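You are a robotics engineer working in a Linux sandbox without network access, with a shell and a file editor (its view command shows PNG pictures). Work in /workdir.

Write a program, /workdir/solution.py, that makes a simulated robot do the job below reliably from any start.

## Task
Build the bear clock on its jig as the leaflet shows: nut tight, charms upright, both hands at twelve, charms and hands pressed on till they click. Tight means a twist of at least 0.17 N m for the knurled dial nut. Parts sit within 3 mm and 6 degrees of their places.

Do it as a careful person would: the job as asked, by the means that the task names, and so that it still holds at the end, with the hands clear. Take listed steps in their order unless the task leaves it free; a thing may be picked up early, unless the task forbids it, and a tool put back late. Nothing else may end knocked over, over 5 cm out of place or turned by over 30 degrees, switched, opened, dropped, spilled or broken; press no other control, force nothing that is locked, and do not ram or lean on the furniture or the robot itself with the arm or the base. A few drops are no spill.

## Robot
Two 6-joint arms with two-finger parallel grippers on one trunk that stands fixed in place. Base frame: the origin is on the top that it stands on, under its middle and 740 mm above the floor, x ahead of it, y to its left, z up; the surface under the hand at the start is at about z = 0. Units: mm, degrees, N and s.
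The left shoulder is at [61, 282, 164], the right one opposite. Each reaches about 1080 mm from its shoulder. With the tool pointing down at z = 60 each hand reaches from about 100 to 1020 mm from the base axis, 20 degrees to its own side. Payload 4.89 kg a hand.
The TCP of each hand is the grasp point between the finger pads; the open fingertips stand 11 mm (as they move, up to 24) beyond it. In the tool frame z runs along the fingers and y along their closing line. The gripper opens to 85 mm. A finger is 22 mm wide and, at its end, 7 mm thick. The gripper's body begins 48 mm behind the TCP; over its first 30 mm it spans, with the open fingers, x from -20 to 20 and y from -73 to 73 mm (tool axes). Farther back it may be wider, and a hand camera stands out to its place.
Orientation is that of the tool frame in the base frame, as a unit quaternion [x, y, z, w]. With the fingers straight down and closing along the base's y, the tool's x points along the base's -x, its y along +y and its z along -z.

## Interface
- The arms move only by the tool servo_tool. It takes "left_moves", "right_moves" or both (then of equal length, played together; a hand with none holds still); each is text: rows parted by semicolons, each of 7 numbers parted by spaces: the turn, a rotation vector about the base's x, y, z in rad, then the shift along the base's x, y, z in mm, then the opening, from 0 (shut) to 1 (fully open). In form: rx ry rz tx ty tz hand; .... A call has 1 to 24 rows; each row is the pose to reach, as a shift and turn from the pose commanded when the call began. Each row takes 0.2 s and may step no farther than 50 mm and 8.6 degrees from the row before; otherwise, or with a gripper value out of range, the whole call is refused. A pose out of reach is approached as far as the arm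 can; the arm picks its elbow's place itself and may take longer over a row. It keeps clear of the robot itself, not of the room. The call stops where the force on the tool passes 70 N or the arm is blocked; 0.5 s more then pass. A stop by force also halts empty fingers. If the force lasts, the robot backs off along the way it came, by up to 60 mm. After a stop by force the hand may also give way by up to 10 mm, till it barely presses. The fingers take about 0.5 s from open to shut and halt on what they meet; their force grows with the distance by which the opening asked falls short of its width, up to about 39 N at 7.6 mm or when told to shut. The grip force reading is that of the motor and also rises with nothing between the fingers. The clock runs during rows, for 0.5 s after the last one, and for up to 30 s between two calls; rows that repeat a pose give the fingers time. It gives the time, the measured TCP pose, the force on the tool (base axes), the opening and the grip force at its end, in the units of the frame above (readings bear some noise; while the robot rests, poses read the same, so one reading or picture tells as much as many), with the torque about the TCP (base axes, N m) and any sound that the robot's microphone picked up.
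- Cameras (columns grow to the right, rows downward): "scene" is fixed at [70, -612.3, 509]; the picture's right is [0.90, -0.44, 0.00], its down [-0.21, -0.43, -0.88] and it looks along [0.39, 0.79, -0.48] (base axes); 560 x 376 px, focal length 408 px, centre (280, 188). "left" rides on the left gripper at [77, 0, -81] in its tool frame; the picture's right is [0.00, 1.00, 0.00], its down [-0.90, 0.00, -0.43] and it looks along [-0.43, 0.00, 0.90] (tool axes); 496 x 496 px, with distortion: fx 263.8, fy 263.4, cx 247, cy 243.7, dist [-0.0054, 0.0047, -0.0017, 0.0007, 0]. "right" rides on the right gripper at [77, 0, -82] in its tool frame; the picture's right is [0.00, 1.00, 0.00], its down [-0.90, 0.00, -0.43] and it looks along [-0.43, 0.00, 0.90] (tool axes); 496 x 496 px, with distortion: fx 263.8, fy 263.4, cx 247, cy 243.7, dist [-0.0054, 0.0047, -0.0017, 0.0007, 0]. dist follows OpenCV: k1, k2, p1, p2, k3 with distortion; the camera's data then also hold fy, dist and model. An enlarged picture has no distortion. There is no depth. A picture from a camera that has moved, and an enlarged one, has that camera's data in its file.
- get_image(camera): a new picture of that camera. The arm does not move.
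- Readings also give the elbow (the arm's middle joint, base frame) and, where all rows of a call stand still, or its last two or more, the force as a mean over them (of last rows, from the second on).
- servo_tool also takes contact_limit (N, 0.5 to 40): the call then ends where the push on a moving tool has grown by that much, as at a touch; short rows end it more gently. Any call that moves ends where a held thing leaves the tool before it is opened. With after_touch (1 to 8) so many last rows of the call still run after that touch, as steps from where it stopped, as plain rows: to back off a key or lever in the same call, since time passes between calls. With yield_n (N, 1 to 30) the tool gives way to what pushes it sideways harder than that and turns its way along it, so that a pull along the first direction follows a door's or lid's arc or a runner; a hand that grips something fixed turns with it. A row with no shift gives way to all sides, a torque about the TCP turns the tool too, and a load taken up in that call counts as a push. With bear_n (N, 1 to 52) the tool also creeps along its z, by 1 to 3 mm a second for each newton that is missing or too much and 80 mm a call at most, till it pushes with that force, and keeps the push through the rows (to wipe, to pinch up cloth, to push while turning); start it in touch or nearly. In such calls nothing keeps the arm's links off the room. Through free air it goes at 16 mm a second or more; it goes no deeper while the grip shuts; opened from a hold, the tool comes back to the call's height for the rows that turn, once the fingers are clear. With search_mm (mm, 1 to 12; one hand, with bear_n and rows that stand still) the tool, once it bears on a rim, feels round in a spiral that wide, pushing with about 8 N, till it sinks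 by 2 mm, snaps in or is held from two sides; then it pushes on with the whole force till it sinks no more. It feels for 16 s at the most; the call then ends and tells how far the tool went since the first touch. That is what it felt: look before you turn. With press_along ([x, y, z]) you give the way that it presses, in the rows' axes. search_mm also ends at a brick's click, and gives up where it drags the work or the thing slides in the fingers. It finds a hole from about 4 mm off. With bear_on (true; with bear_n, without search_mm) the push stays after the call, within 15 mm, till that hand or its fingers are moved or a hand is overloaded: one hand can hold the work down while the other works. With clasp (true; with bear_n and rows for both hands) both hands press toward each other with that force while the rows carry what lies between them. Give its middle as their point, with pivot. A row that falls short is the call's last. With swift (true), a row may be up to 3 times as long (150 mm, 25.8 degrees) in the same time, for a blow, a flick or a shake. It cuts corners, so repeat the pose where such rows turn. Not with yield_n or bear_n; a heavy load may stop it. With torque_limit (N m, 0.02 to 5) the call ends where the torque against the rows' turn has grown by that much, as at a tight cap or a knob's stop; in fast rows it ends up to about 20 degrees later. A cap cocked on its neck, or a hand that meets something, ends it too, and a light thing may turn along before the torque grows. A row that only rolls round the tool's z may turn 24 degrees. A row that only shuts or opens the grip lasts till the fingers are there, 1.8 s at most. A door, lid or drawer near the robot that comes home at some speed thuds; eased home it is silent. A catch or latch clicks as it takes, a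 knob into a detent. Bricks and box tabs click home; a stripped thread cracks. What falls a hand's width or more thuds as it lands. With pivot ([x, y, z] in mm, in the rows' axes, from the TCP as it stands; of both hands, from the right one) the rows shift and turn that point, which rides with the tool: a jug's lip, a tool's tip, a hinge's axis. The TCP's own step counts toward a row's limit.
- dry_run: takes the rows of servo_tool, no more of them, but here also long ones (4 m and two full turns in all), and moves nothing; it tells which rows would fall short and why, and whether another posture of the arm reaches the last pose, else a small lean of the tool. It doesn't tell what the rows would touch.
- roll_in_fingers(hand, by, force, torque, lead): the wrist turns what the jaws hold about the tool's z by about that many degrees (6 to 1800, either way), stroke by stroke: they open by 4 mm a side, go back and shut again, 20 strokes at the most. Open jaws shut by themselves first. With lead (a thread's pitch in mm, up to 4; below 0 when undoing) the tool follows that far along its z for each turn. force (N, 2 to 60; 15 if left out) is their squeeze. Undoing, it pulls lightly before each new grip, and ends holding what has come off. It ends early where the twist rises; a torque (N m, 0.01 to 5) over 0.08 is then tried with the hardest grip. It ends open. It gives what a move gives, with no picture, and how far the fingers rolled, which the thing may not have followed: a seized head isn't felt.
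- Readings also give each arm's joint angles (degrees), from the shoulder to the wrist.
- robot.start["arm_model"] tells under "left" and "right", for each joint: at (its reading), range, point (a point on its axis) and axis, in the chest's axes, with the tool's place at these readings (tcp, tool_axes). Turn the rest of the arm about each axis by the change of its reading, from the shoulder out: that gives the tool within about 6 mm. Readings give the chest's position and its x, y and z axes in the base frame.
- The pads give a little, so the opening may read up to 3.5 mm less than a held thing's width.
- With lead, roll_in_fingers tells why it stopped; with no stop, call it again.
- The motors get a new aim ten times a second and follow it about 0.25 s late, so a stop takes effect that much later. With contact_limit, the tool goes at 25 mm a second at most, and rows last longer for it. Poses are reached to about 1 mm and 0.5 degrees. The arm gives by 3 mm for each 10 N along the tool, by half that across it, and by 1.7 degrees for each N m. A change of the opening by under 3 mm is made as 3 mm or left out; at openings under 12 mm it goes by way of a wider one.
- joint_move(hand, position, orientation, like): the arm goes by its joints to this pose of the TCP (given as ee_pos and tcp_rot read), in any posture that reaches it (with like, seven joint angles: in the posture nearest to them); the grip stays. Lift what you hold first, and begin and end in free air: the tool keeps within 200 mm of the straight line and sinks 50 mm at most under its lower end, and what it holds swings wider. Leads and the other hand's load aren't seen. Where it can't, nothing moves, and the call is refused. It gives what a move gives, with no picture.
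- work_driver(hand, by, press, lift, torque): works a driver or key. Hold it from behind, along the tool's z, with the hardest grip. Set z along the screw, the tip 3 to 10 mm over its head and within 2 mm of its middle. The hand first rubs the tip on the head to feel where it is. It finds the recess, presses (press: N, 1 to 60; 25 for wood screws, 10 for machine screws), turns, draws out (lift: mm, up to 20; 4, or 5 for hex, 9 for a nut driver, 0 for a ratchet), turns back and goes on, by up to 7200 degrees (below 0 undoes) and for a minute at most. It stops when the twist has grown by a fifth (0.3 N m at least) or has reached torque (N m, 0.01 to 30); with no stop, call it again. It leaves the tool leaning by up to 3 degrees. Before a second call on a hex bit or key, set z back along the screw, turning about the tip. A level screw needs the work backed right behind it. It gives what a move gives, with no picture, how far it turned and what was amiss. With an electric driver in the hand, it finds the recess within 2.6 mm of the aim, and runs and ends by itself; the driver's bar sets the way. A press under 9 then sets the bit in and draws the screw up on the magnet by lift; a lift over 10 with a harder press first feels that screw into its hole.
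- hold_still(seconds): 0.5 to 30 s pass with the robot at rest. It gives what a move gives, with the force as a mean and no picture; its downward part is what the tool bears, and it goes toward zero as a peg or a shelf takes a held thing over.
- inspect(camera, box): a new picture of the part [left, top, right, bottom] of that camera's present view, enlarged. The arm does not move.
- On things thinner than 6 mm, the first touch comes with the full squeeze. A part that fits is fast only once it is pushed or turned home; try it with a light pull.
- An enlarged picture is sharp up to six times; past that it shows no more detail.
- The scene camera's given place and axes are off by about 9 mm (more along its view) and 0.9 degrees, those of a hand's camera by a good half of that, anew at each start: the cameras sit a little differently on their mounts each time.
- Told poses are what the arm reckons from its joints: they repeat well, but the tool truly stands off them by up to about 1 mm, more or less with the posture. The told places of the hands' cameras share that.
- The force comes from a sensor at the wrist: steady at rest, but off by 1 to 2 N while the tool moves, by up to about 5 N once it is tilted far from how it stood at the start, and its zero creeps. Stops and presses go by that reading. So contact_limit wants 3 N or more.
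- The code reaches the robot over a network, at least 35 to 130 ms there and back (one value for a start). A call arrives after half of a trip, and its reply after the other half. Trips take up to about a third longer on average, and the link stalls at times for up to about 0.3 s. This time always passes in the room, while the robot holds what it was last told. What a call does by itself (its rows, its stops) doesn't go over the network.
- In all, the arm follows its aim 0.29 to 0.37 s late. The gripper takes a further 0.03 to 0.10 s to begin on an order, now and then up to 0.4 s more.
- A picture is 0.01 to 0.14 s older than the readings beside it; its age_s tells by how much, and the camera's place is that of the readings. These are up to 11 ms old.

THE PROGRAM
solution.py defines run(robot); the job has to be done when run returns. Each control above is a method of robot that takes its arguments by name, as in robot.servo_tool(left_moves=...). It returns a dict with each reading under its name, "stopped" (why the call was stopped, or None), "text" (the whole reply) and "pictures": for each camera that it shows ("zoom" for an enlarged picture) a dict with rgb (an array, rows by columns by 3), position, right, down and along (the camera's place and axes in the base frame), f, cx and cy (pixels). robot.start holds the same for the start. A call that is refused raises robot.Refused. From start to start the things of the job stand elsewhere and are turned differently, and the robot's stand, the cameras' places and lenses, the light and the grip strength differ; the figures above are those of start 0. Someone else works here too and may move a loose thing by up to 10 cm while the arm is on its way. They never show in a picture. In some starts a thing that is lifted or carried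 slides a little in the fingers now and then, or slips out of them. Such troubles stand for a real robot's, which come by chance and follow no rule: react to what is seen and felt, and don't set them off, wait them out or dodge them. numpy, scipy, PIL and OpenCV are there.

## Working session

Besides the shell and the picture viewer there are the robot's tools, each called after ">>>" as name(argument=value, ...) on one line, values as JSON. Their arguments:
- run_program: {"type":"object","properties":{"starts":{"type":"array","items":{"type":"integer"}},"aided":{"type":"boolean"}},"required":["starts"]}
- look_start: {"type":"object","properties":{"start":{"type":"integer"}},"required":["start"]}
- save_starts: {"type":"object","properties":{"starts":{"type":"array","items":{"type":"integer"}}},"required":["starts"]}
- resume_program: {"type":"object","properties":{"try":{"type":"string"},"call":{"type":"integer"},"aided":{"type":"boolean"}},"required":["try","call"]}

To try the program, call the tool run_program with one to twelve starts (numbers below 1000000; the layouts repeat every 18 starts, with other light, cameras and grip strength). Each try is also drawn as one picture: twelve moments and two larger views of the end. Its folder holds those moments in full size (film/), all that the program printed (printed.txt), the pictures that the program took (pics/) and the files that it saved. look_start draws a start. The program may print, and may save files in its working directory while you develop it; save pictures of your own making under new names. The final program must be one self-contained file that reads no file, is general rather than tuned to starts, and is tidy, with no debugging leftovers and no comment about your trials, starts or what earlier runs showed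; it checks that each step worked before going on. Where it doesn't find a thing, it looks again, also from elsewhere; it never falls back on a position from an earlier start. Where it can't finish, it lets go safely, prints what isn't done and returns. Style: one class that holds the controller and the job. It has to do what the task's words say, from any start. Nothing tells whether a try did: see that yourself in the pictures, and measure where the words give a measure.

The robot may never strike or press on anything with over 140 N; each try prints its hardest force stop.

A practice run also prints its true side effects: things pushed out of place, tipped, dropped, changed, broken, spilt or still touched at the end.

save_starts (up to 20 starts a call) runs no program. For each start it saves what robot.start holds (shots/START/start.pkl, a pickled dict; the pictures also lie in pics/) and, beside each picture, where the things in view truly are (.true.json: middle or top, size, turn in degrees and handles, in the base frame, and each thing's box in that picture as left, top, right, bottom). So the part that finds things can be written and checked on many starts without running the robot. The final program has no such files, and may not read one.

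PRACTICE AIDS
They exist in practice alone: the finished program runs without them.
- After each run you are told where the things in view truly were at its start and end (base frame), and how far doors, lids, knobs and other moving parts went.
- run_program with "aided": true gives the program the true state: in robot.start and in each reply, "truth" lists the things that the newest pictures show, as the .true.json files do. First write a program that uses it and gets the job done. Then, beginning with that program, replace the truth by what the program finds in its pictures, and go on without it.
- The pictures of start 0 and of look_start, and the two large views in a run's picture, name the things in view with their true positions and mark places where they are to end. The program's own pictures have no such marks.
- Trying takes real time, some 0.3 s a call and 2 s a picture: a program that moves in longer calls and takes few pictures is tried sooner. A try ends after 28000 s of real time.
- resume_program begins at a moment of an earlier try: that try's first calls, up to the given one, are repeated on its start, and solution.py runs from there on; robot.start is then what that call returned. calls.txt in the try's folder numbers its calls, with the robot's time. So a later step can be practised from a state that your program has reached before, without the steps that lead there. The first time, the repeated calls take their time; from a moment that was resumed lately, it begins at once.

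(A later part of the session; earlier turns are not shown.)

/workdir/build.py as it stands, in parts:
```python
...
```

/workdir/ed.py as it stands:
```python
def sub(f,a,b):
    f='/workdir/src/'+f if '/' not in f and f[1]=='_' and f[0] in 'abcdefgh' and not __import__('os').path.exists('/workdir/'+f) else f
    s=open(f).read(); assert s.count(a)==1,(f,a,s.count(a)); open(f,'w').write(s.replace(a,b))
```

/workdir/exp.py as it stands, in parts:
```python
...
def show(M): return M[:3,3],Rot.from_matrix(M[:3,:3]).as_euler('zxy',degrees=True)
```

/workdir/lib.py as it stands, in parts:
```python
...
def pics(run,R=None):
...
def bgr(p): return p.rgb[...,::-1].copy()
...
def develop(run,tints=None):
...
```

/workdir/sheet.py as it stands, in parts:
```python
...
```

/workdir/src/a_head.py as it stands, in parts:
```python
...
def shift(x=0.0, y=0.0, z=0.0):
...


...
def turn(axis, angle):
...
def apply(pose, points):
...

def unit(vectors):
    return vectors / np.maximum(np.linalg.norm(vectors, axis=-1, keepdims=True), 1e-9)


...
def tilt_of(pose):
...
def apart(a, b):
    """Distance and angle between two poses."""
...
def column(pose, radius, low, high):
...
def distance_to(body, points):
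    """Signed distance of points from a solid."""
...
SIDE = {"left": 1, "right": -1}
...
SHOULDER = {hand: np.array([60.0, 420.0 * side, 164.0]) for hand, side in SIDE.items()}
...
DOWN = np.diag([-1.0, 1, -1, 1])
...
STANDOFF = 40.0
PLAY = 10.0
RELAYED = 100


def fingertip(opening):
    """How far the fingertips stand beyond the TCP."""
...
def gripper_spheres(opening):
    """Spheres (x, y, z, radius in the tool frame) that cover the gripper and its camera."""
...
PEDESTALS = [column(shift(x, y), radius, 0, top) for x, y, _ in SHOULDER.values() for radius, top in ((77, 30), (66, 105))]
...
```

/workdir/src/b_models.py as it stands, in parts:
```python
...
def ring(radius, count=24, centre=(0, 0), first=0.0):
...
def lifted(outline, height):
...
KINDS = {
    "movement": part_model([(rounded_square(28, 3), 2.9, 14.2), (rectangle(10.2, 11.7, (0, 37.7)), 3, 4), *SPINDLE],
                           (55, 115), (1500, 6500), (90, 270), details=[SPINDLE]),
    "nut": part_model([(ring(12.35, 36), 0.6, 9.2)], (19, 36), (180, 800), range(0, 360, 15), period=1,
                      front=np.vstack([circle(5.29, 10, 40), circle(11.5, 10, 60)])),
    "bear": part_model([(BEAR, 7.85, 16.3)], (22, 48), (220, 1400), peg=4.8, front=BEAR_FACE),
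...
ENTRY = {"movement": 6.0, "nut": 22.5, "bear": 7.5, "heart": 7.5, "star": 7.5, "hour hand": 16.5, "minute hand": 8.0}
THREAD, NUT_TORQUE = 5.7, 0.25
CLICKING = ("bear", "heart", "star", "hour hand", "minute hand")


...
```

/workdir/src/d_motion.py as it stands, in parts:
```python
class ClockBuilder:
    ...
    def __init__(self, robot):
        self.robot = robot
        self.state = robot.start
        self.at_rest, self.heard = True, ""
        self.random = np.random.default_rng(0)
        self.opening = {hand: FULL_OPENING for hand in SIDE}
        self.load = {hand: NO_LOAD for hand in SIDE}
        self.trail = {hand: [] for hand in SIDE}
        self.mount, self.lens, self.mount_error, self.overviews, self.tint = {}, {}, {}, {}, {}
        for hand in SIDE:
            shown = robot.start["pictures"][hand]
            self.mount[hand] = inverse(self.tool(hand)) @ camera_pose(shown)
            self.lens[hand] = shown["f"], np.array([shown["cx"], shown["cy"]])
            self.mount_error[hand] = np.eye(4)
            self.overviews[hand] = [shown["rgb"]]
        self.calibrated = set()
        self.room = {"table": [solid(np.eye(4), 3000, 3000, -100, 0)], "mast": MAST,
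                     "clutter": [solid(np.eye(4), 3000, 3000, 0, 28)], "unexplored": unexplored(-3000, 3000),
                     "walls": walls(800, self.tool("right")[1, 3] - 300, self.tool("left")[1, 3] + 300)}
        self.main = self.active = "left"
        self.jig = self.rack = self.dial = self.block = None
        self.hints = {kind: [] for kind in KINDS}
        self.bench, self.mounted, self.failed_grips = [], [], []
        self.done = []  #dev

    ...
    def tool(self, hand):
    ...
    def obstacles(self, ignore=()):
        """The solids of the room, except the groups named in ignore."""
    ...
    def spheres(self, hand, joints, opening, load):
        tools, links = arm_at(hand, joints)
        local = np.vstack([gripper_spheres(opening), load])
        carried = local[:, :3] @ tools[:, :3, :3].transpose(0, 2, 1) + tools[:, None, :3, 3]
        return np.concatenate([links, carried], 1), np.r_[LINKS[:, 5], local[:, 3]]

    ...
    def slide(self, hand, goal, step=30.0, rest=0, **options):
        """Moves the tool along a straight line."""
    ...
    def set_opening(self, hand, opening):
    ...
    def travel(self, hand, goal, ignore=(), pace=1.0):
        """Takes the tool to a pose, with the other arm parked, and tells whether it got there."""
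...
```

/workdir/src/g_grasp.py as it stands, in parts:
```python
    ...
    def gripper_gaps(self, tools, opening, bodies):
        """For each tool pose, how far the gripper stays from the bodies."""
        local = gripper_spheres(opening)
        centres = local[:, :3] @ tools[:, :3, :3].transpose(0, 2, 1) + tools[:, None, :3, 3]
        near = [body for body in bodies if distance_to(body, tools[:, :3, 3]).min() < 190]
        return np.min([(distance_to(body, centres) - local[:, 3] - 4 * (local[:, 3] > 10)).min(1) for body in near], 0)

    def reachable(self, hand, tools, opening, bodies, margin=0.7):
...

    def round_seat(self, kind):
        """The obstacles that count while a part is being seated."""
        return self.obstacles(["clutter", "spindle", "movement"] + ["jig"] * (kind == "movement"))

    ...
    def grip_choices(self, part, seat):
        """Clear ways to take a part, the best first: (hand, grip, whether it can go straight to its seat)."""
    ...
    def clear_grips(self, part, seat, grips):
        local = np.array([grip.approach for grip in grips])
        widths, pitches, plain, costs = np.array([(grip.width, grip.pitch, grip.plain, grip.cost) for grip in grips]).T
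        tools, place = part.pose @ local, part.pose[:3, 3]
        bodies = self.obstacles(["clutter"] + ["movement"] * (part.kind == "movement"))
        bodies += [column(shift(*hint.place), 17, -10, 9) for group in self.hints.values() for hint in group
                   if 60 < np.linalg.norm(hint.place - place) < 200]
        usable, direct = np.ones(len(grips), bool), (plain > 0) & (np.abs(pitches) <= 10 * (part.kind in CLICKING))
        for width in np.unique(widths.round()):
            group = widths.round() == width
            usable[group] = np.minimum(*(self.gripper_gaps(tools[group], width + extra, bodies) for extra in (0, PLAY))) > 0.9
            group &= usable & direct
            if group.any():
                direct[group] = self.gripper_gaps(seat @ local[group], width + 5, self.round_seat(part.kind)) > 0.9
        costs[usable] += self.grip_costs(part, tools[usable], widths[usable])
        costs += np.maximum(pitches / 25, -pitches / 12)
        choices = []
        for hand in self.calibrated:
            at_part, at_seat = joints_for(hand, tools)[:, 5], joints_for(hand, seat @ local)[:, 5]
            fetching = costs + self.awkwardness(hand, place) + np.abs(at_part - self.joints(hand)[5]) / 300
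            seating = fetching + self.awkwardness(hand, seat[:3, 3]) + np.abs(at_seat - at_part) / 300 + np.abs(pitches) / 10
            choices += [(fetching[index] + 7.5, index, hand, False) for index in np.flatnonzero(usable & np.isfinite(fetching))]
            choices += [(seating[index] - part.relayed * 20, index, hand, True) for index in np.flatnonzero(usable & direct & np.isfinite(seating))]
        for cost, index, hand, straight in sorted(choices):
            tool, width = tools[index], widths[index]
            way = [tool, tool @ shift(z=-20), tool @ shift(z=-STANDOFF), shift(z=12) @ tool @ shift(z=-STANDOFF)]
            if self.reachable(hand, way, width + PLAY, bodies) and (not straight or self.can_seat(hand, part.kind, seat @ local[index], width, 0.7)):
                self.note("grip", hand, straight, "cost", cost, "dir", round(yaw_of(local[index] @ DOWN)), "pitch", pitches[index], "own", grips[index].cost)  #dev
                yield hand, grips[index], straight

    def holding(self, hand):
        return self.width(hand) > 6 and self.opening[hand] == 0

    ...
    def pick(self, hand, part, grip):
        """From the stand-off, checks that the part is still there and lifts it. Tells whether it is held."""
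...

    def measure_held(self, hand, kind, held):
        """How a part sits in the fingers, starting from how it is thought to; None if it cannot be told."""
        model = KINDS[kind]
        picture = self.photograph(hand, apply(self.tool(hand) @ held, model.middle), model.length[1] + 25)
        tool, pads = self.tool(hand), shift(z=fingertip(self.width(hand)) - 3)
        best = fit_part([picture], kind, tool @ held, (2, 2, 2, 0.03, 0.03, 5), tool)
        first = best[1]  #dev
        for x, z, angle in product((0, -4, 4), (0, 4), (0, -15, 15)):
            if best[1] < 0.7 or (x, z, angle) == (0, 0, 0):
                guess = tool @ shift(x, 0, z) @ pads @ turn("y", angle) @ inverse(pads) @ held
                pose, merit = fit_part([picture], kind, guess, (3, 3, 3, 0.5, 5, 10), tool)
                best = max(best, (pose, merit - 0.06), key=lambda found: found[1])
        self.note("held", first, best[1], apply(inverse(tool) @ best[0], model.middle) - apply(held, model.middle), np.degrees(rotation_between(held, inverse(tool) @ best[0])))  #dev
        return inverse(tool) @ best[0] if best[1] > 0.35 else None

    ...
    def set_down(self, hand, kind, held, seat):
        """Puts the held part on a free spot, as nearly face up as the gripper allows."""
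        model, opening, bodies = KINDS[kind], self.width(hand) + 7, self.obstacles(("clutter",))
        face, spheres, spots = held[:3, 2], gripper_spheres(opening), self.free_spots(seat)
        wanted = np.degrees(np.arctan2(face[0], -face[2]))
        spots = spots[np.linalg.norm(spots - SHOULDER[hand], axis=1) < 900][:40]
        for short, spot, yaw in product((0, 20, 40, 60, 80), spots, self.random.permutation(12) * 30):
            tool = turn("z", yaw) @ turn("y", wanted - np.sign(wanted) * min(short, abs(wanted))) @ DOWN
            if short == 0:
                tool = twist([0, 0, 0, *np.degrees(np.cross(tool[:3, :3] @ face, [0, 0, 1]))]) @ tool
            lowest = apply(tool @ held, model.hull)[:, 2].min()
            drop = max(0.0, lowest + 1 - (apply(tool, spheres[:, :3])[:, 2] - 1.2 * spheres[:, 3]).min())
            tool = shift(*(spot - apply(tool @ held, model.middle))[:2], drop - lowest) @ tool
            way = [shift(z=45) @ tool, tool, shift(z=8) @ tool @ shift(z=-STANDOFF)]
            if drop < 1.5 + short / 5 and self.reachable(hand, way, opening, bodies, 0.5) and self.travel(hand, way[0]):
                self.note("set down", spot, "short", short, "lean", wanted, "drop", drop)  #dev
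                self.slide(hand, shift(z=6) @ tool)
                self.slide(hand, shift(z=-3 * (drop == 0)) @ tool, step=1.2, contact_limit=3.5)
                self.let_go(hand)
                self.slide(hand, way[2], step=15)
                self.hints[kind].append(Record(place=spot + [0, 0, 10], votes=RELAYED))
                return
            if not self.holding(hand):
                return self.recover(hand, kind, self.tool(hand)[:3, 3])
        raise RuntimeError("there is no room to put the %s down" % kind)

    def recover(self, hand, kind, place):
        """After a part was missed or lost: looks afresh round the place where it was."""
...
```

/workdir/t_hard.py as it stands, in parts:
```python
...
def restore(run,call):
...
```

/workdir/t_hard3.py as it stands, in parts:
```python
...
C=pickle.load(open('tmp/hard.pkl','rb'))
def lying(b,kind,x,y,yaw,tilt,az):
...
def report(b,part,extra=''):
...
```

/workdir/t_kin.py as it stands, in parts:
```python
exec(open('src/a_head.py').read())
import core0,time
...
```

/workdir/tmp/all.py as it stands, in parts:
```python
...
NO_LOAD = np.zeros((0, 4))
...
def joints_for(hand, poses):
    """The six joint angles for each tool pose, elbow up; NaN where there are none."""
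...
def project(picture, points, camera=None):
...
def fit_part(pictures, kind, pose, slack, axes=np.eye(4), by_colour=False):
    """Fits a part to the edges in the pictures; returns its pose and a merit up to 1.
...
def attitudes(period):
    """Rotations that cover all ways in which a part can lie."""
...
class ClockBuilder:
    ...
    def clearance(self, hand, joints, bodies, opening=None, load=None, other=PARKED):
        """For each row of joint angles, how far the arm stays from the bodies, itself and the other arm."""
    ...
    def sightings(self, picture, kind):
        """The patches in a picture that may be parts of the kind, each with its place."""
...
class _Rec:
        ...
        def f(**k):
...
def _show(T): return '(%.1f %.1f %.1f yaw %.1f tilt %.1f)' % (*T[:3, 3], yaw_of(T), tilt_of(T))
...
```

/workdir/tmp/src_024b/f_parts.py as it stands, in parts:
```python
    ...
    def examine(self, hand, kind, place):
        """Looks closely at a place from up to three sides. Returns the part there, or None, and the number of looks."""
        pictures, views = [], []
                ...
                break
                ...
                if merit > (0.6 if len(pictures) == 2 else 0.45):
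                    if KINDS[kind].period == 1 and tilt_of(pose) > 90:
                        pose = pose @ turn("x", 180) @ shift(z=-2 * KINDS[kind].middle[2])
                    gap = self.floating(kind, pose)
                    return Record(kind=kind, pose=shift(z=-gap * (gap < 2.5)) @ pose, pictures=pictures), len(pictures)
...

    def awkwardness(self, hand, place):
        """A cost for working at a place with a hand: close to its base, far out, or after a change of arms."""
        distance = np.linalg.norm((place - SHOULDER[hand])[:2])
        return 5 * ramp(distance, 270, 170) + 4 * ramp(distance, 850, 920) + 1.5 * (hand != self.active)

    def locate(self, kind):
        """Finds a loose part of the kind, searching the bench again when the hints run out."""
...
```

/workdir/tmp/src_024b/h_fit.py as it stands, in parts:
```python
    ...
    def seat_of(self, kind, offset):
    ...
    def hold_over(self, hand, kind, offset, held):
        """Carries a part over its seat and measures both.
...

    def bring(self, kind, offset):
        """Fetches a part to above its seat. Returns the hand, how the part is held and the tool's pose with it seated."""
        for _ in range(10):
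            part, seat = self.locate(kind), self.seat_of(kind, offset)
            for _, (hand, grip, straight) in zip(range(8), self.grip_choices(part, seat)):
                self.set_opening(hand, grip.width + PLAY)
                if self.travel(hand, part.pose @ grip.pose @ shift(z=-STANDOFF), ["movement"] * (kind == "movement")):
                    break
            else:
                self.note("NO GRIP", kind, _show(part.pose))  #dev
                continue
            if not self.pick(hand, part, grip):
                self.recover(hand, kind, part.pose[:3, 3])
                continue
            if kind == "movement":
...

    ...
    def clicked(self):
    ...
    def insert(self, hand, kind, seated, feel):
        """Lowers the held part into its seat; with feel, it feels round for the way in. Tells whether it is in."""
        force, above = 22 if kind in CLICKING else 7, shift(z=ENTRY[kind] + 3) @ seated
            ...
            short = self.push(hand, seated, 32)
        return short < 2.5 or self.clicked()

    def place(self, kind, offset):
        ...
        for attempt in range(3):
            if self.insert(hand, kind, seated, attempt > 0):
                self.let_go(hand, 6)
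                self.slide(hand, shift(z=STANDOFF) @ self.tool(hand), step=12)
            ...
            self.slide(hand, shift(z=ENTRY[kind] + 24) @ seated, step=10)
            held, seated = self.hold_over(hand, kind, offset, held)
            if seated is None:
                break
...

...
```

View /workdir/tmp/lay0.png

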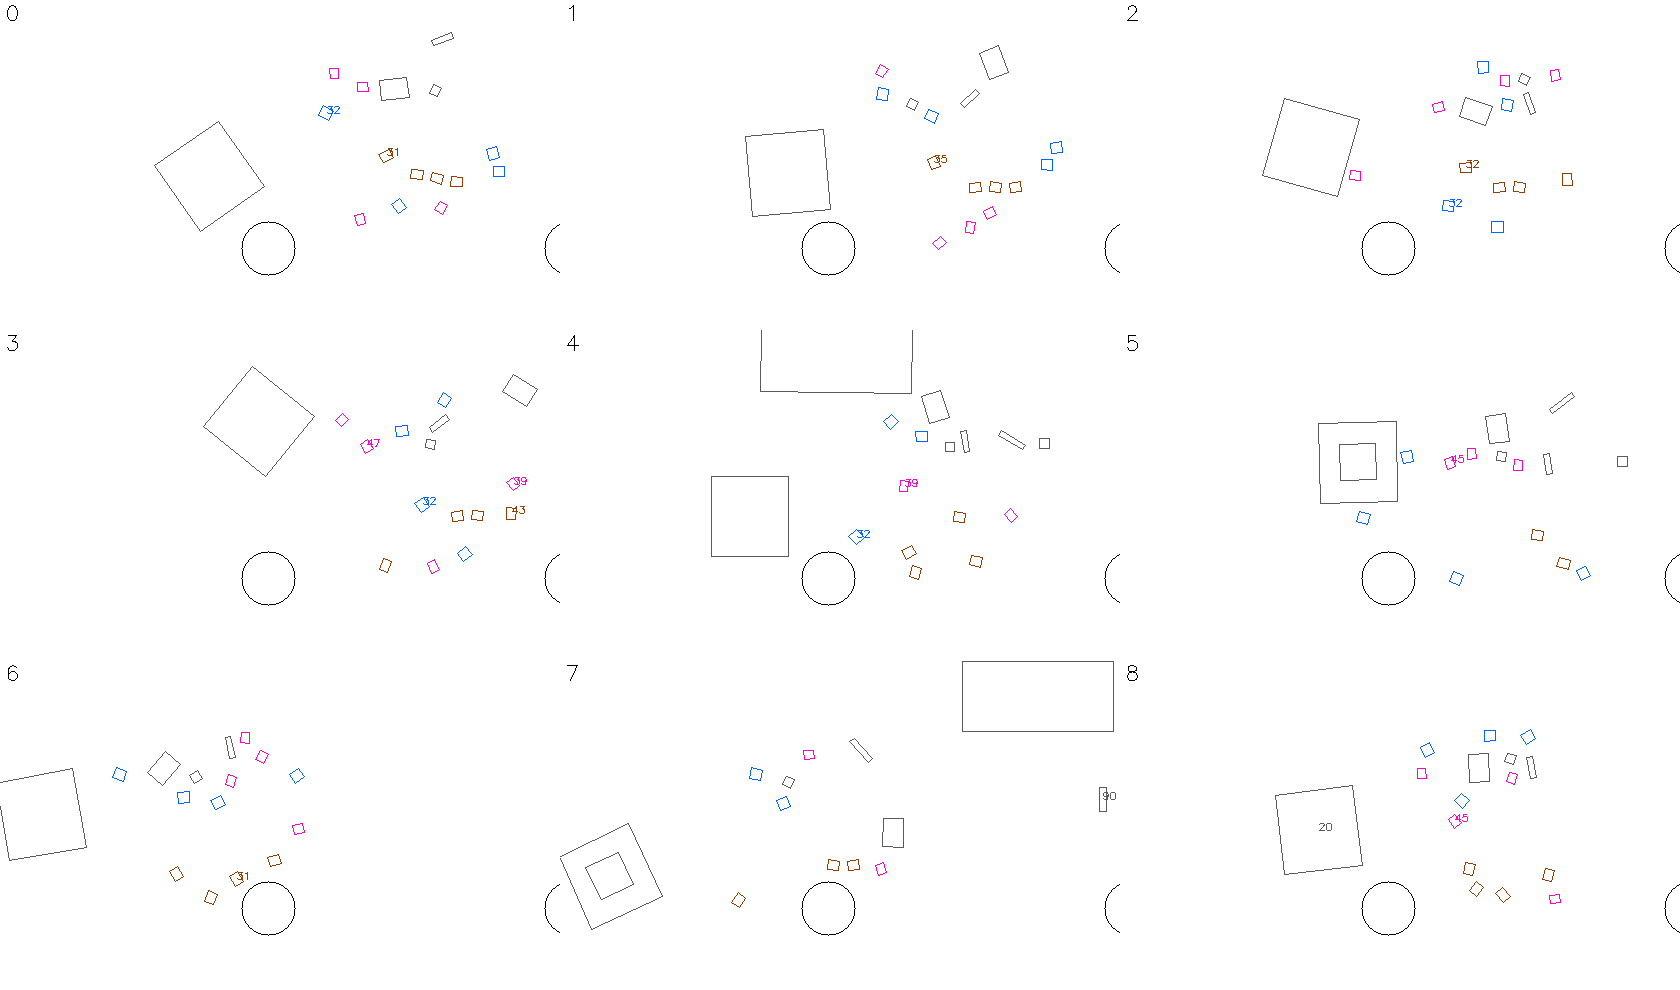

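```bash
cd /workdir && python3 - <<'E'
from ed import sub
S='/workdir/src/'
sub(S+'g_grasp.py','''        bodies = self.obstacles(["clutter"] + ["movement"] * (part.kind == "movement"))
        bodies += [column(shift(*hint.place), 17, -10, 9) for group in self.hints.values() for hint in group
                   if 60 < np.linalg.norm(hint.place - place) < 200]
''','''        bodies = self.round_part(part)
''')
sub(S+'g_grasp.py','''    def round_seat(self, kind):
''','''    def round_part(self, part):
        """The obstacles that count while a loose part is being taken."""
        others = [hint.place for group in self.hints.values() for hint in group]
        return (self.obstacles(["clutter"] + ["movement"] * (part.kind == "movement"))
                + [column(shift(*place), 17, -10, 9) for place in others if 60 < np.linalg.norm(place - part.pose[:3, 3]) < 200])

    def round_seat(self, kind):
''')
sub(S+'g_grasp.py','''    def measure_held(self''','''    def nudges(self, part):
        """Clear ways to push a part toward more room with the shut fingers: the hand and the tool's poses."""
        hull, middle = apply(part.pose, KINDS[part.kind].hull), apply(part.pose, KINDS[part.kind].middle)
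        bodies, ways, spheres = self.round_part(part), lifted(ring(1, 24), 0), gripper_spheres(0)
        tracks = middle + np.arange(0, NUDGE + 1, 10)[:, None, None] * ways
        room = np.min([distance_to(body, tracks) for body in bodies[1:] + PEDESTALS], 0)
        merit = np.minimum(room[-1], 40) - 8 * sum(self.awkwardness(hand, tracks[-1]) for hand in SIDE) + self.random.uniform(0, 8, 24)
        merit[room.min(0) < min(room[0, 0] - 2, 16)] = np.nan
        upright = np.array([turn("z", bearing) @ turn("y", lean) @ turn("z", spin) @ DOWN @ shift(z=-fingertip(0))
                            for lean, bearing, spin in product(range(8, 70, 12), range(0, 360, 30), range(0, 360, 45))])
        centres = spheres[:, :3] @ upright[:, :3, :3].transpose(0, 2, 1) + upright[:, None, :3, 3]
        lift = hull[:, 2].min() + 3 - centres[:, spheres[:, 3] == 0, 2].min(1)
        low = centres[..., 2] - spheres[:, 3] + lift[:, None] < hull[:, 2].max()
        for way in ways[np.argsort(-merit)[:np.isfinite(merit).sum()]]:
            back = np.where(low, centres @ way + spheres[:, 3], -np.inf).max(1) - ((hull - middle) @ way).min() + 2
            starts = upright.copy()
            starts[:, :3, 3] += middle * [1, 1, 0] + np.outer(lift, [0, 0, 1]) - np.outer(back, way)
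            strokes = np.stack([starts @ shift(z=-STANDOFF), starts, shift(*way * NUDGE) @ starts], 1)
            clear = np.min([self.gripper_gaps(strokes[:, index], 0, bodies) for index in range(3)], 0) > 0.9
            for stroke, hand in product(strokes[clear][np.argsort(back[clear])], self.calibrated):
                if self.reachable(hand, stroke, 0, bodies):
                    yield hand, stroke
                    break

    def nudge(self, part):
        """Pushes a part that no grip reaches out of its corner."""
        for hand, (standoff, start, end) in self.nudges(part):
            self.note("NUDGE", hand, _show(start @ DOWN), (end - start)[:3, 3])  #dev
            self.set_opening(hand, 2)
            if self.travel(hand, standoff):
                if not self.slide(hand, start, step=4, rest=1, contact_limit=5):
                    self.slide(hand, end, step=4, contact_limit=6)
                self.slide(hand, self.tool(hand) @ shift(z=-STANDOFF), step=15)
                self.set_opening(hand, 25)
                return

    def measure_held(self''')
sub(S+'a_head.py','''PLAY = 10.0
''','''PLAY = 10.0
NUDGE = 50.0
''')
sub(S+'f_parts.py','''        distance = np.linalg.norm((place - SHOULDER[hand])[:2])
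''','''        distance = np.linalg.norm((place - SHOULDER[hand])[..., :2], axis=-1)
''')
sub(S+'h_fit.py','''    def bring(self, kind, offset):
        """Fetches a part to above its seat. Returns the hand, how the part is held and the tool's pose with it seated."""
        for _ in range(10):
            part, seat = self.locate(kind), self.seat_of(kind, offset)
            for _, (hand, grip, straight) in zip(range(8), self.grip_choices(part, seat)):
                self.set_opening(hand, grip.width + PLAY)
                if self.travel(hand, part.pose @ grip.pose @ shift(z=-STANDOFF), ["movement"] * (kind == "movement")):
                    break
            else:
                self.note("NO GRIP", kind, _show(part.pose))  #dev
                continue
            if not self.pick(hand, part, grip):
''','''    def bring(self, kind, offset):
        """Fetches a part to above its seat. Returns the hand, how the part is held and the tool's pose with it seated."""
        for _ in range(12):
            part, seat = self.locate(kind), self.seat_of(kind, offset)
            hand, grip, straight = self.approach(part, seat)
            if hand is None:
                self.note("NO GRIP", kind, _show(part.pose))  #dev
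                self.nudge(part)
            if hand is None or not self.pick(hand, part, grip):
''')
sub(S+'h_fit.py','''                self.recover(hand, kind, part.pose[:3, 3])
''','''                self.recover(self.active, kind, part.pose[:3, 3])
''')
sub(S+'g_grasp.py','''    def holding(self, hand):
''','''    def approach(self, part, seat):
        """Goes to the stand-off of the best grip that an arm gets to. Returns that choice, or three times None."""
        balked = []
        for hand, grip, straight in self.grip_choices(part, seat):
            standoff = part.pose @ grip.approach @ shift(z=-STANDOFF)
            if not any(hand == other and apart(standoff, pose)[1] < 25 for other, pose in balked):
                self.set_opening(hand, grip.width + PLAY)
                if self.travel(hand, standoff, ["movement"] * (part.kind == "movement")):
                    return hand, grip, straight
                balked.append((hand, standoff))
            if len(balked) > 6:
                break
        return None, None, None

    def holding(self, hand):
''')
# the nut's face
sub(S+'f_parts.py','''                    if KINDS[kind].period == 1 and tilt_of(pose) > 90:
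                        pose = pose @ turn("x", 180) @ shift(z=-2 * KINDS[kind].middle[2])
''','''                    if kind == "nut" and pose[:3, 2] @ self.nut_face < 0:
                        pose = pose @ NUT_FLIP
''')
sub(S+'b_models.py','''THREAD, NUT_TORQUE = 5.7, 0.25
''','''THREAD, NUT_TORQUE = 5.7, 0.25
NUT_FLIP = shift(z=9.8) @ turn("x", 180)
''')
sub(S+'d_motion.py','''        self.bench, self.mounted''','''        self.nut_face = np.array([0.0, 0.0, 1.0])
        self.bench, self.mounted''')
sub(S+'g_grasp.py','''                self.hints[kind].append(Record(place=spot + [0, 0, 10], votes=RELAYED))
''','''                self.hints[kind].append(Record(place=spot + [0, 0, 10], votes=RELAYED))
                self.nut_face = tool[:3, :3] @ face if kind == "nut" else self.nut_face
''')
sub(S+'g_grasp.py','''product((0, 20, 40, 60, 80), spots''','''product((0, 20, 40, 60, 80, 100, 110, 120), spots''')
sub(S+'g_grasp.py','''if drop < 1.5 + short / 5 and''','''if drop < 1.5 + min(short, 60) / 5 and''')
sub(S+'h_fit.py','''        """Lowers the held part into its seat; with feel, it feels round for the way in. Tells whether it is in."""''','''        """Lowers the held part into its seat; with feel, it feels round for the way in. Returns by how much it is short."""''')
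sub(S+'h_fit.py','''        return short < 2.5 or self.clicked()
''','''        return 0.0 if self.clicked() else short
''')
sub(S+'h_fit.py','''            if self.insert(hand, kind, seated, attempt > 0):
''','''            short = self.insert(hand, kind, seated, attempt > 0)
            upside_down = kind == "nut" and short < -3
            if short < 2.5 and not upside_down:
''')
sub(S+'h_fit.py','''            held, seated = self.hold_over(hand, kind, offset, held)
''','''            held, seated = (held @ NUT_FLIP, None) if upside_down else self.hold_over(hand, kind, offset, held)
''')
E
cat >> t_hard3.py <<'E'
def nrep(b,part):
    t=time.time(); got=[c for _,c in zip(range(3),b.nudges(part))]
    print('   nudge %.1fs'%(time.time()-t),[(h,show(s[1]@DOWN),(s[2]-s[1])[:2,3].round()) for h,s in got])
E
cat > t_hard4.py <<'E'
from t_hard3 import *
for run,st,part in C: b=restore(run,st); print(part.kind,show(part.pose)); nrep(b,part)
b=restore('024_start6',158); b.room['spindle']=[]; print(show(b.rack))
for az in (0,120,240): p=lying(b,'bear',141,509,-149,31,az); print(show(p.pose)); nrep(b,p)
E
export OMP_NUM_THREADS=1; time python3 t_hard4.py; grep -n "pushed" runs/024_start{0,1,3,5,6,7,17}/log.txt | grep "pushed 7" 
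```

```text
bear (180.1 463.4 7.5 yaw -85.6 tilt 0.0)
   nudge 2.1s []
heart (189.2 334.9 2.6 yaw 32.3 tilt 29.9)
   nudge 2.6s []
star (229.0 488.8 0.0 yaw 0.6 tilt 0.0)
   nudge 1.2s [('left', '(220.8 466.4 30.0 yaw -15.0 tilt 20.0)', array([25., 43.])), ('left', '(213.4 470.1 30.0 yaw 165.0 tilt 20.0)', array([35., 35.])), ('left', '(208.0 523.1 22.2 yaw 90.0 tilt 68.0)', array([ 43., -25.]))]
(234.1 535.9 0.0 yaw 90.0 tilt 0.0)
(141.0 515.2 2.8 yaw -149.0 tilt 31.0)
   nudge 0.7s []
(135.6 505.9 2.5 yaw -149.0 tilt 31.0)
   nudge 0.7s []
(146.4 505.9 2.4 yaw -149.0 tilt 31.0)
   nudge 0.7s []
runs/024_start0/log.txt:15:  78  125.4 pushed 7 [-0.21  0.    6.01] [] False
runs/024_start0/log.txt:18:  89  137.7 pushed 7 [-0.03 -0.72  5.62] [] False
runs/024_start0/log.txt:44: 175  270.5 pushed 7 [0.24 0.21 0.18] [] False
runs/024_start1/log.txt:15:  74  117.4 pushed 7 [ 0.35  0.63 -0.1 ] [] False
runs/024_start1/log.txt:58: 204  309.1 pushed 7 [0.03 0.2  0.16] [] False
runs/024_start3/log.txt:16:  76  118.7 pushed 7 [0.06 0.14 0.5 ] [] False
runs/024_start3/log.txt:46: 183  287.0 pushed 7 [-0.03  0.24  0.35] [] False
runs/024_start5/log.txt:15:  80  137.2 pushed 7 [0.57 1.15 6.19] [] False
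runs/024_start5/log.txt:18:  91  151.1 pushed 7 [-0.07  0.32  0.53] [] False
runs/024_start5/log.txt:43: 174  275.9 pushed 7 [ 0.13  0.2  -0.04] [] False
runs/024_start6/log.txt:15:  82  139.9 pushed 7 [ 0.35 -0.15  6.46] [] False
runs/024_start6/log.txt:18:  93  151.8 pushed 7 [ 0.37 -0.25  6.57] [] False
runs/024_start6/log.txt:62: 245  384.2 pushed 7 [ 0.45  0.13 -4.96] [] e: [-0.11, 0.04, 0.01]
runs/024_start7/log.txt:15:  82  133.6 pushed 7 [0.07 0.22 5.66] [] False
runs/024_start7/log.txt:18:  90  143.2 pushed 7 [ 0.38  0.08 -0.33] [] False
runs/024_start7/log.txt:43: 172  259.9 pushed 7 [ 0.03 -0.2   0.59] [] False
runs/024_start17/log.txt:16:  81  132.7 pushed 7 [ 0.53 -0.2   5.56] [] False
runs/024_start17/log.txt:19:  92  143.8 pushed 7 [-0.05 -0.66  6.37] [] False
runs/024_start17/log.txt:45: 172  259.9 pushed 7 [-0.07  1.04  0.71] [] False
real	0m9.905s
user	0m9.515s
sys	0m0.188s
```

```bash
cd /workdir && cat > t_hard4.py <<'E'
from t_hard3 import *
def why(b,part):
    og,orr=b.gripper_gaps,b.reachable; stat=[]
    def gg(t,o,bo):
        r=og(t,o,bo); stat.append((t[0,:2,3],r)); return r
    best={h:-999 for h in SIDE}
    def rr(h,t,o,bo,m=.7):
        c=b.clearance(h,joints_for(h,t),bo,o,NO_LOAD).min(); best[h]=max(best[h],c); return c>m
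    b.gripper_gaps=gg; b.reachable=rr; n=len(list(b.nudges(part)))
    for i in range(0,len(stat),3): print('   way',(stat[i+2][0]-stat[i+1][0]).round(),[(s[1]>.9).sum() for s in stat[i:i+3]],(np.min([s[1] for s in stat[i:i+3]],0)>.9).sum())
    print(n,best); del b.gripper_gaps,b.reachable
run,st,part=C[1]; b=restore(run,st); print(show(b.jig),show(b.rack),show(b.dial)); why(b,part)
b=restore('024_start6',158); b.room['spindle']=[]
why(b,lying(b,'bear',139,505,-149,31,120))
E
export OMP_NUM_THREADS=1; time python3 t_hard4.py | sed 's/np.int64//g'; grep -n "141\|14[0-9]\.[0-9] 5[01]" runs/02[14]_start6/log.txt | head -5
```

```text
(303.9 360.4 0.0 yaw -90.0 tilt 0.0) (283.6 85.4 0.0 yaw 90.1 tilt 0.0) (305.1 360.6 71.3 yaw -88.3 tilt 0.0)
   way [-48. -13.] [(7), (0), (127)] 0
   way [-35. -35.] [(50), (0), (96)] 0
   way [-43. -25.] [(13), (0), (119)] 0
   way [-50.   0.] [(3), (0), (134)] 0
   way [-25. -43.] [(111), (0), (81)] 0
   way [-25.  43.] [(198), (1), (83)] 0
   way [-48.  13.] [(28), (0), (125)] 0
   way [-13.  48.] [(248), (4), (78)] 3
   way [-43.  25.] [(81), (0), (114)] 0
   way [-35.  35.] [(139), (0), (101)] 0
   way [-13. -48.] [(153), (0), (73)] 0
   way [  0. -50.] [(210), (59), (60)] 55
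   way [ 0. 50.] [(303), (64), (58)] 58
0 {'left': np.float64(-25.120715432592434), 'right': np.float64(-5.613159567810754)}
   way [-43.  25.] [(488), (0), (337)] 0
   way [-25.  43.] [(495), (1), (348)] 0
   way [-35.  35.] [(491), (1), (343)] 0
   way [  0. -50.] [(484), (73), (86)] 72
   way [-13.  48.] [(499), (2), (281)] 0
   way [-48.  13.] [(486), (0), (333)] 0
   way [ 0. 50.] [(501), (94), (90)] 90
   way [-50.   0.] [(482), (0), (332)] 0
0 {'left': np.float64(-50.06714221869218), 'right': np.float64(-45.13677900270736)}
runs/021_start6/log.txt:17:  86  141.2 held 0.55 0.6 [-0.1  -0.1  -0.38] [ 0.18 -0.1  -0.08]
runs/021_start6/log.txt:18:  87  141.2 base 0.64 (254.9 811.2 0.2 yaw -89.8 tilt 0.0)
runs/024_start6/log.txt:34: 141  223.4 dial held 0.99 (253.7 810.7 78.2 yaw -89.4 tilt 2.5) (0.7 -0.5 3.8 yaw 0.2 tilt 1.8)
runs/024_start6/log.txt:35: 141  223.4 WIGGLE 1.0
real	0m5.090s
user	0m4.915s
sys	0m0.079s
```

>>> look_start(start=6)

```text
clock: 0.0
left_ee_pos: [207.5, 921.0, 351.2]
left_tcp_rot: [0.0, 1.0, 0.0, 0.0]
left_ft_force: [0.0, 0.0, 0.0]
left_torque: [0.0, 0.0, 0.0]
left_gripper_width: 85.2
left_grip_force: 0.0
left_joint angles: [-88.5, 1.7, 0.0, 87.6, 89.3, 90.0, -88.5]
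left_elbow: [68.2, 433.0, 588.9]
right_ee_pos: [474.0, 25.4, 288.9]
right_tcp_rot: [0.0, 1.0, -0.001, 0.001]
right_ft_force: [0.0, 0.0, 0.0]
right_torque: [0.0, 0.0, 0.0]
right_gripper_width: 85.2
right_grip_force: 0.0
right_joint angles: [34.4, 14.1, 0.0, 82.5, 96.6, 90.1, 34.4]
right_elbow: [141.8, -355.9, 576.0]
chest position: [-0.0, -0.1, 164.0]
chest axes: [[1.0, -0.0004, 0.0], [0.0004, 1.0, 0.0], [0.0, 0.0, 1.0]]
pictures: runs/026_start6/pics/000_scene.png, runs/026_start6/pics/000_right.png, runs/026_start6/pics/000_left.png
```

View /workdir/runs/026_start6/pics/000_scene.png

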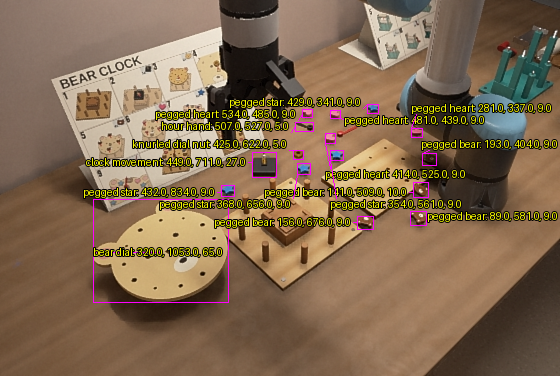

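```bash
cd /workdir && cat > t_x.py <<'E'
from lib import *
ims=[]
for run in ['024_start6','021_start6']+[os.path.basename(d) for d in glob.glob('runs/01[89]_start*') if int(d.split('start')[1])%18==6]:
    try: P=pics(run)
    except Exception as e: continue
    for p in P:
        u=project(p,[141,509,10]); d=np.linalg.norm(p.camera[:3,3]-[141,509,10])
        if (u>30).all() and (u<466).all(): ims.append((p.focal/d,run,p.call,p,u))
ims.sort(key=lambda t:-t[0]); out=[]
for s,run,c,p,u in ims[:4]:
    print(s,run,c,p.camera[:3,3]); out.append(cv2.resize(cv2.getRectSubPix(bgr(p),(int(200*s),)*2,tuple(map(float,u))),(400,400),interpolation=cv2.INTER_CUBIC))
cv2.imwrite('tmp/a.png',np.hstack(out))
E
python3 t_x.py
```

```text
1.6918103158729418 024_start6 43 [155.3 397.3 265.9]
1.6876150704137929 021_start6 43 [154.9 398.5 267.2]
1.5237584783869922 021_start6 52 [260.2 379.  265.6]
1.517768393479181 024_start6 52 [260.8 378.  266.3]
```

View /workdir/tmp/a.png

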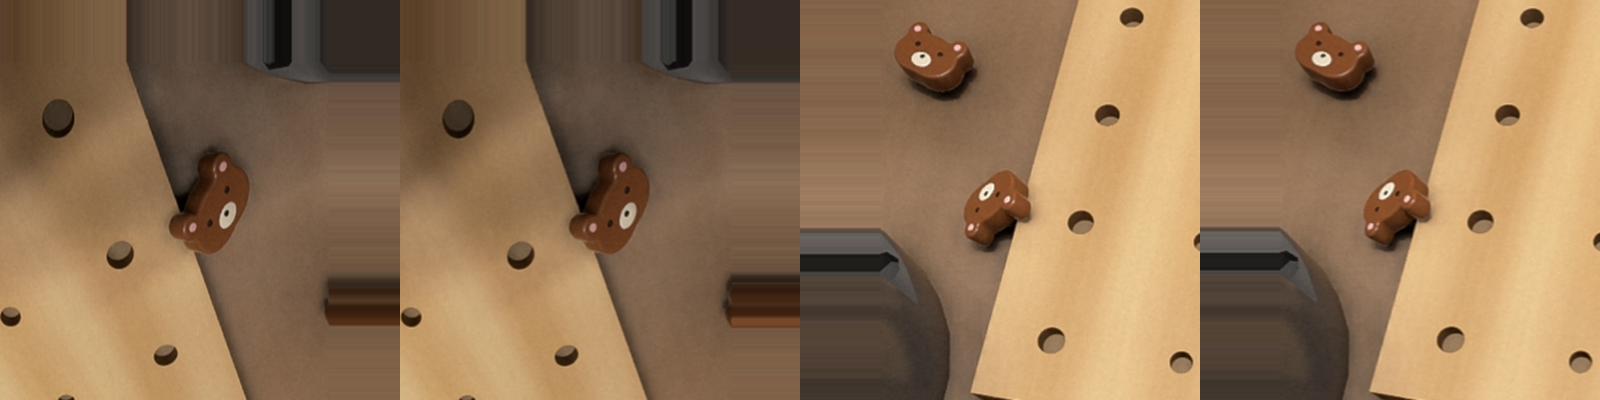

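```bash
cd /workdir && cat > t_hard5.py <<'E'
from t_hard3 import *
def table(b,pt,opening=0):
    bodies=b.obstacles(('clutter',))
    for h in SIDE:
        print(h,'bearing:',*['%4d'%x for x in range(0,360,20)])
        for lean in range(0,71,10):
            row=[]
            for be in range(0,360,20):
                T=np.array([shift(*pt)@turn('z',be)@turn('y',lean)@turn('z',sp)@DOWN@shift(z=-fingertip(opening)) for sp in range(0,360,15)])
                row.append(max(-99,b.clearance(h,joints_for(h,T),bodies,opening,NO_LOAD).max()))
            if max(row)>-30: print('   lean %2d   '%lean,*['%4d'%x if x>-99 else '   .' for x in row])
run,st,part=C[1]; b=restore(run,st); table(b,(186,335,24))
b=restore('024_start6',158); b.room['spindle']=[]; table(b,(141,507,26))
E
export OMP_NUM_THREADS=1; time python3 t_hard5.py
```

```text
left bearing:    0   20   40   60   80  100  120  140  160  180  200  220  240  260  280  300  320  340
   lean 20     -17  -18    .    .    .    .    .    .    .    .    .    .    .    .    .  -11  -17  -17
   lean 30     -17  -17  -17    .    .    .    .    .    .    .    .    .    .    .   -5  -11  -15  -16
   lean 40     -17  -17  -16  -34    .    .    .    .    .    .    .    .    .    7   -2  -10  -15  -15
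   lean 50     -18  -22  -19  -23    .    .    .    .    .    .    .    .    .    7    1  -13  -23  -22
   lean 60     -32  -34  -32  -33    .    .    .    .    .    .    .    .    7    5    1  -17  -40  -35
   lean 70     -47  -47  -47  -47  -29    .    .    .    .    .    .    .    5    3    0  -15  -47  -48
right bearing:    0   20   40   60   80  100  120  140  160  180  200  220  240  260  280  300  320  340
   lean  0      -8   -9   -8   -8   -9   -8   -8   -9   -8   -8   -9   -8   -8   -9   -8   -8   -9   -8
   lean 10     -15  -15  -14  -13  -11   -7   -6   -3   -2    0   -1    0   -2   -6   -8  -10  -13  -14
   lean 20     -17  -17  -17  -15  -12  -21  -27  -34  -31  -19   -1    6    4   -1   -7  -11  -14  -17
   lean 30     -17  -16  -16  -17  -25  -43  -53  -65  -59  -36   -6    9    8    2   -5  -11  -15  -16
   lean 40     -17  -17    .    .    .    .    .  -98  -85  -43  -12    2    8    7   -2  -10  -15  -15
   lean 50     -18  -22    .    .    .    .    .    .    .  -44  -31  -18    3    7    1  -13  -23  -22
   lean 60     -32    .    .    .    .    .    .    .    .  -57  -54  -44  -13    5    1  -17  -40  -35
   lean 70     -47    .    .    .    .    .    .    .  -95    .  -79  -72  -35  -39  -44  -24    .  -48
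left bearing:    0   20   40   60   80  100  120  140  160  180  200  220  240  260  280  300  320  340
   lean 30       .    7    7    8    6  -14    .    .    .    .    .    .    .    .    .    .    .    .
   lean 40       6    6    7    7    8    8  -19    .    .    .    .    .    .    .    .    .    .    .
   lean 50       6    6    6    7    7    8    1  -32    .    .    .    .    .    .    .    .    .    6
   lean 60       3    2    3    4    5    7    2  -13    .    .    .    .    .    .    .    .    3    2
   lean 70       1    1    2   -8   -8    4    5  -10    .    .    .    .    .    .    .    .    2    1
right bearing:    0   20   40   60   80  100  120  140  160  180  200  220  240  260  280  300  320  340
   lean 20       .    .    .    .    .    .    .    .    .    .  -91  -73  -62  -49  -32  -19  -15  -18
   lean 30       .    .    .    .    .    .    .    .    .    .    .  -93  -88  -62  -34   -9    4    1
   lean 40       .    .    .    .    .    .    .    .    .    .    .    .    .  -63  -29    0    6    6
   lean 50       .    .    .    .    .    .    .    .    .    .    .    .  -88  -52  -17  -31    2    6
   lean 60       .    .    .    .    .    .    .    .    .    .    .    .  -82  -46  -29  -60  -36    2
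real	0m5.556s
user	0m5.302s
sys	0m0.118s
```

```bash
cd /workdir && python3 - <<'E'
from ed import sub
S='/workdir/src/'
sub(S+'g_grasp.py','''        upright = np.array([turn("z", bearing) @ turn("y", lean) @ turn("z", spin) @ DOWN @ shift(z=-fingertip(0))
                            for lean, bearing, spin in product(range(8, 70, 12), range(0, 360, 30), range(0, 360, 45))])
        centres = spheres[:, :3] @ upright[:, :3, :3].transpose(0, 2, 1) + upright[:, None, :3, 3]
        lift = hull[:, 2].min() + 3 - centres[:, spheres[:, 3] == 0, 2].min(1)
        low = centres[..., 2] - spheres[:, 3] + lift[:, None] < hull[:, 2].max()
        for way in ways[np.argsort(-merit)[:np.isfinite(merit).sum()]]:
            back = np.where(low, centres @ way + spheres[:, 3], -np.inf).max(1) - ((hull - middle) @ way).min() + 2
            starts = upright.copy()
            starts[:, :3, 3] += middle * [1, 1, 0] + np.outer(lift, [0, 0, 1]) - np.outer(back, way)
''','''        attitudes = np.array([turn("z", bearing) @ turn("y", lean) @ turn("z", spin) @ DOWN @ shift(z=-fingertip(0))
                              for lean, bearing, spin in product(range(8, 70, 12), range(0, 360, 30), range(0, 360, 45))])
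        centres = apply_each(attitudes, spheres[:, :3])
        for height, way in product((hull[:, 2].min() + 3, hull[:, 2].max() - 7), ways[np.argsort(-merit)[:np.isfinite(merit).sum()]]):
            lift = height - centres[:, spheres[:, 3] == 0, 2].min(1)
            low = centres[..., 2] - spheres[:, 3] + lift[:, None] < hull[:, 2].max()
            back = np.where(low, centres @ way + spheres[:, 3], -np.inf).max(1) - ((hull - middle) @ way).min() + 2
            starts = attitudes.copy()
            starts[:, :3, 3] += middle * [1, 1, 0] + np.outer(lift, [0, 0, 1]) - np.outer(back, way)
''')
s=open(S+'g_grasp.py').read().replace('attitudes','tools'); open(S+'g_grasp.py','w').write(s)
sub(S+'g_grasp.py','''        tools = np.array([turn("z", bearing) @ turn("y", lean) @ turn("z", spin) @ DOWN @ shift(z=-fingertip(0))
                              for''','''        tools = np.array([turn("z", bearing) @ turn("y", lean) @ turn("z", spin) @ DOWN @ shift(z=-fingertip(0))
                          for''')
sub(S+'g_grasp.py','local[:, :3] @ tools[:, :3, :3].transpose(0, 2, 1) + tools[:, None, :3, 3]','apply_each(tools, local[:, :3])')
sub(S+'d_motion.py','''        carried = local[:, :3] @ tools[:, :3, :3].transpose(0, 2, 1) + tools[:, None, :3, 3]
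        return np.concatenate([links, carried], 1)''','''        return np.concatenate([links, apply_each(tools, local[:, :3])], 1)''')
sub(S+'a_head.py','''def unit(vectors)''','''def apply_each(poses, points):
    return points @ poses[:, :3, :3].transpose(0, 2, 1) + poses[:, None, :3, 3]


def unit(vectors)''')
E
cat > t_hard4.py <<'E'
from t_hard3 import *
for run,st,part in C: b=restore(run,st); print(part.kind,show(part.pose)); nrep(b,part)
b=restore('024_start6',158); b.room['spindle']=[]
P=[p for p in develop('024_start6') if p.call in (43,52)]
views=[(p,sorted(b.sightings(p,'bear'),key=lambda s:np.linalg.norm(s.place-[141,509,10]))[0].outline) for p in P[-1:]]
best=max((fit_part(P,'bear',lying(b,'bear',141,509,-149,31,az).pose,(10,10,10,8,8,10)) for az in range(0,360,30)),key=lambda f:f[1])
print(show(best[0]),best[0][:3,2],best[1]); p=Record(kind='bear',pose=best[0],pictures=[],relayed=False); report(b,p); nrep(b,p)
E
export OMP_NUM_THREADS=1; time python3 t_hard4.py
```

```text
bear (180.1 463.4 7.5 yaw -85.6 tilt 0.0)
   nudge 2.7s [('left', '(191.5 495.0 41.1 yaw 75.0 tilt 56.0)', array([ 13., -48.])), ('left', '(203.0 494.7 41.1 yaw 75.0 tilt 56.0)', array([-13., -48.])), ('left', '(185.7 493.5 41.1 yaw 75.0 tilt 56.0)', array([ 25., -43.]))]
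heart (189.2 334.9 2.6 yaw 32.3 tilt 29.9)
   nudge 5.0s [('left', '(190.8 287.0 39.8 yaw 15.0 tilt 56.0)', array([-25.,  43.])), ('right', '(182.1 303.8 42.9 yaw 105.0 tilt 32.0)', array([-13.,  48.])), ('left', '(172.1 354.4 34.8 yaw -120.0 tilt 68.0)', array([  0., -50.]))]
star (229.0 488.8 0.0 yaw 0.6 tilt 0.0)
   nudge 1.1s [('left', '(220.8 466.4 30.0 yaw -15.0 tilt 20.0)', array([25., 43.])), ('left', '(213.4 470.1 30.0 yaw 165.0 tilt 20.0)', array([35., 35.])), ('left', '(208.0 523.1 22.2 yaw 90.0 tilt 68.0)', array([ 43., -25.]))]
(145.9 506.4 -0.3 yaw -156.7 tilt 40.5) [-0.5   0.42  0.76] 0.34306569343065696
bear (145.9 506.4 -0.3 yaw -156.7 tilt 40.5)  0.7s []
   nudge 0.5s [('right', '(174.3 496.9 41.0 yaw -75.0 tilt 56.0)', array([-48.,  13.])), ('right', '(167.7 495.4 41.6 yaw 150.0 tilt 44.0)', array([-43.,  25.])), ('left', '(139.9 548.2 35.9 yaw 90.0 tilt 68.0)', array([  0., -50.]))]
real	0m13.759s
user	0m13.058s
sys	0m0.656s
```

```bash
cd /workdir && python3 - <<'E'
from ed import sub
S='/workdir/src/'
s=open(S+'g_grasp.py').read()
a=s.index('    def nudges(self'); e=s.index('    def nudge(self')
s=s[:a]+'''    def ways_out(self, start, bodies):
        """The level directions in which a part can slide from a point, those that lead to most room first."""
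        ways = lifted(ring(1, 24), 0)
        tracks = start + np.arange(0, NUDGE + 1, 10)[:, None, None] * ways
        below, above = (np.min([distance_to(body, tracks + [0, 0, rise]) for body in bodies[1:] + PEDESTALS], 0) for rise in (0, 62))
        out = np.min([np.linalg.norm((tracks - shoulder)[..., :2], axis=2) for shoulder in SHOULDER.values()], 0)
        merit = np.minimum(below, 30) + np.minimum(above, 40) + np.minimum(out, 300)
        good = (below.min(0) > np.clip(below[0] - 2, 0, 16)) & (merit[-1] > merit[0] - 1)
        return ways[good][np.argsort(self.random.uniform(0, 8, 24)[good] - merit[-1, good])]

    def nudges(self, part):
        """Clear ways to push a part toward more room with the shut fingers: the hand and the tool's poses."""
        hull, middle = apply(part.pose, KINDS[part.kind].hull), apply(part.pose, KINDS[part.kind].middle) * [1, 1, 0]
        bodies, spheres, bottom, top = self.round_part(part), gripper_spheres(0), hull[:, 2].min(), hull[:, 2].max()
        tools = np.array([turn("z", bearing) @ turn("y", lean) @ turn("z", spin) @ DOWN @ shift(z=-fingertip(0))
                          for lean, bearing, spin in product(range(8, 70, 12), range(0, 360, 20), range(0, 360, 45))])
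        centres = apply_each(tools, spheres[:, :3])
        for way, height in product(self.ways_out(middle + [0, 0, bottom + 3], bodies), (bottom + 3, top - 7)):
            lift = height - centres[:, spheres[:, 3] == 0, 2].min(1)
            low = centres[..., 2] - spheres[:, 3] + lift[:, None] < top
            back = np.where(low, centres @ way + spheres[:, 3], -np.inf).max(1) - ((hull - middle) @ way).min() + 2
            starts = tools.copy()
            starts[:, :3, 3] += middle + np.outer(lift, [0, 0, 1]) - np.outer(back, way)
            strokes = np.stack([starts @ shift(z=-STANDOFF), starts, shift(*way * NUDGE) @ starts], 1)
            clear = np.min([self.gripper_gaps(strokes[:, index], 0, bodies) for index in range(3)], 0) > 0.9
            for stroke, hand in product(strokes[clear][np.argsort(back[clear])], self.calibrated):
                if self.reachable(hand, stroke, 0, bodies):
                    yield hand, stroke
                    break

'''+s[e:]
open(S+'g_grasp.py','w').write(s)
E
export OMP_NUM_THREADS=1; time python3 t_hard4.py
```

```text
bear (180.1 463.4 7.5 yaw -85.6 tilt 0.0)
   nudge 0.0s []
heart (189.2 334.9 2.6 yaw 32.3 tilt 29.9)
   nudge 5.1s [('left', '(172.1 354.4 34.8 yaw -120.0 tilt 68.0)', array([  0., -50.])), ('left', '(186.3 300.6 36.7 yaw -55.0 tilt 68.0)', array([-25.,  43.]))]
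star (229.0 488.8 0.0 yaw 0.6 tilt 0.0)
   nudge 1.6s [('right', '(209.2 459.5 29.3 yaw -80.0 tilt 20.0)', array([35., 35.])), ('right', '(214.0 462.5 35.6 yaw -60.0 tilt 20.0)', array([35., 35.])), ('left', '(222.2 466.3 30.0 yaw -25.0 tilt 20.0)', array([25., 43.]))]
(145.9 506.4 -0.3 yaw -156.7 tilt 40.5) [-0.5   0.42  0.76] 0.34306569343065696
bear (145.9 506.4 -0.3 yaw -156.7 tilt 40.5)  0.8s []
   nudge 0.9s [('right', '(157.7 482.0 41.6 yaw 140.0 tilt 44.0)', array([-13.,  48.])), ('right', '(152.7 477.0 41.6 yaw 140.0 tilt 44.0)', array([ 0., 50.])), ('right', '(159.9 488.1 41.6 yaw -40.0 tilt 44.0)', array([-25.,  43.]))]
real	0m12.436s
user	0m11.517s
sys	0m0.807s
```

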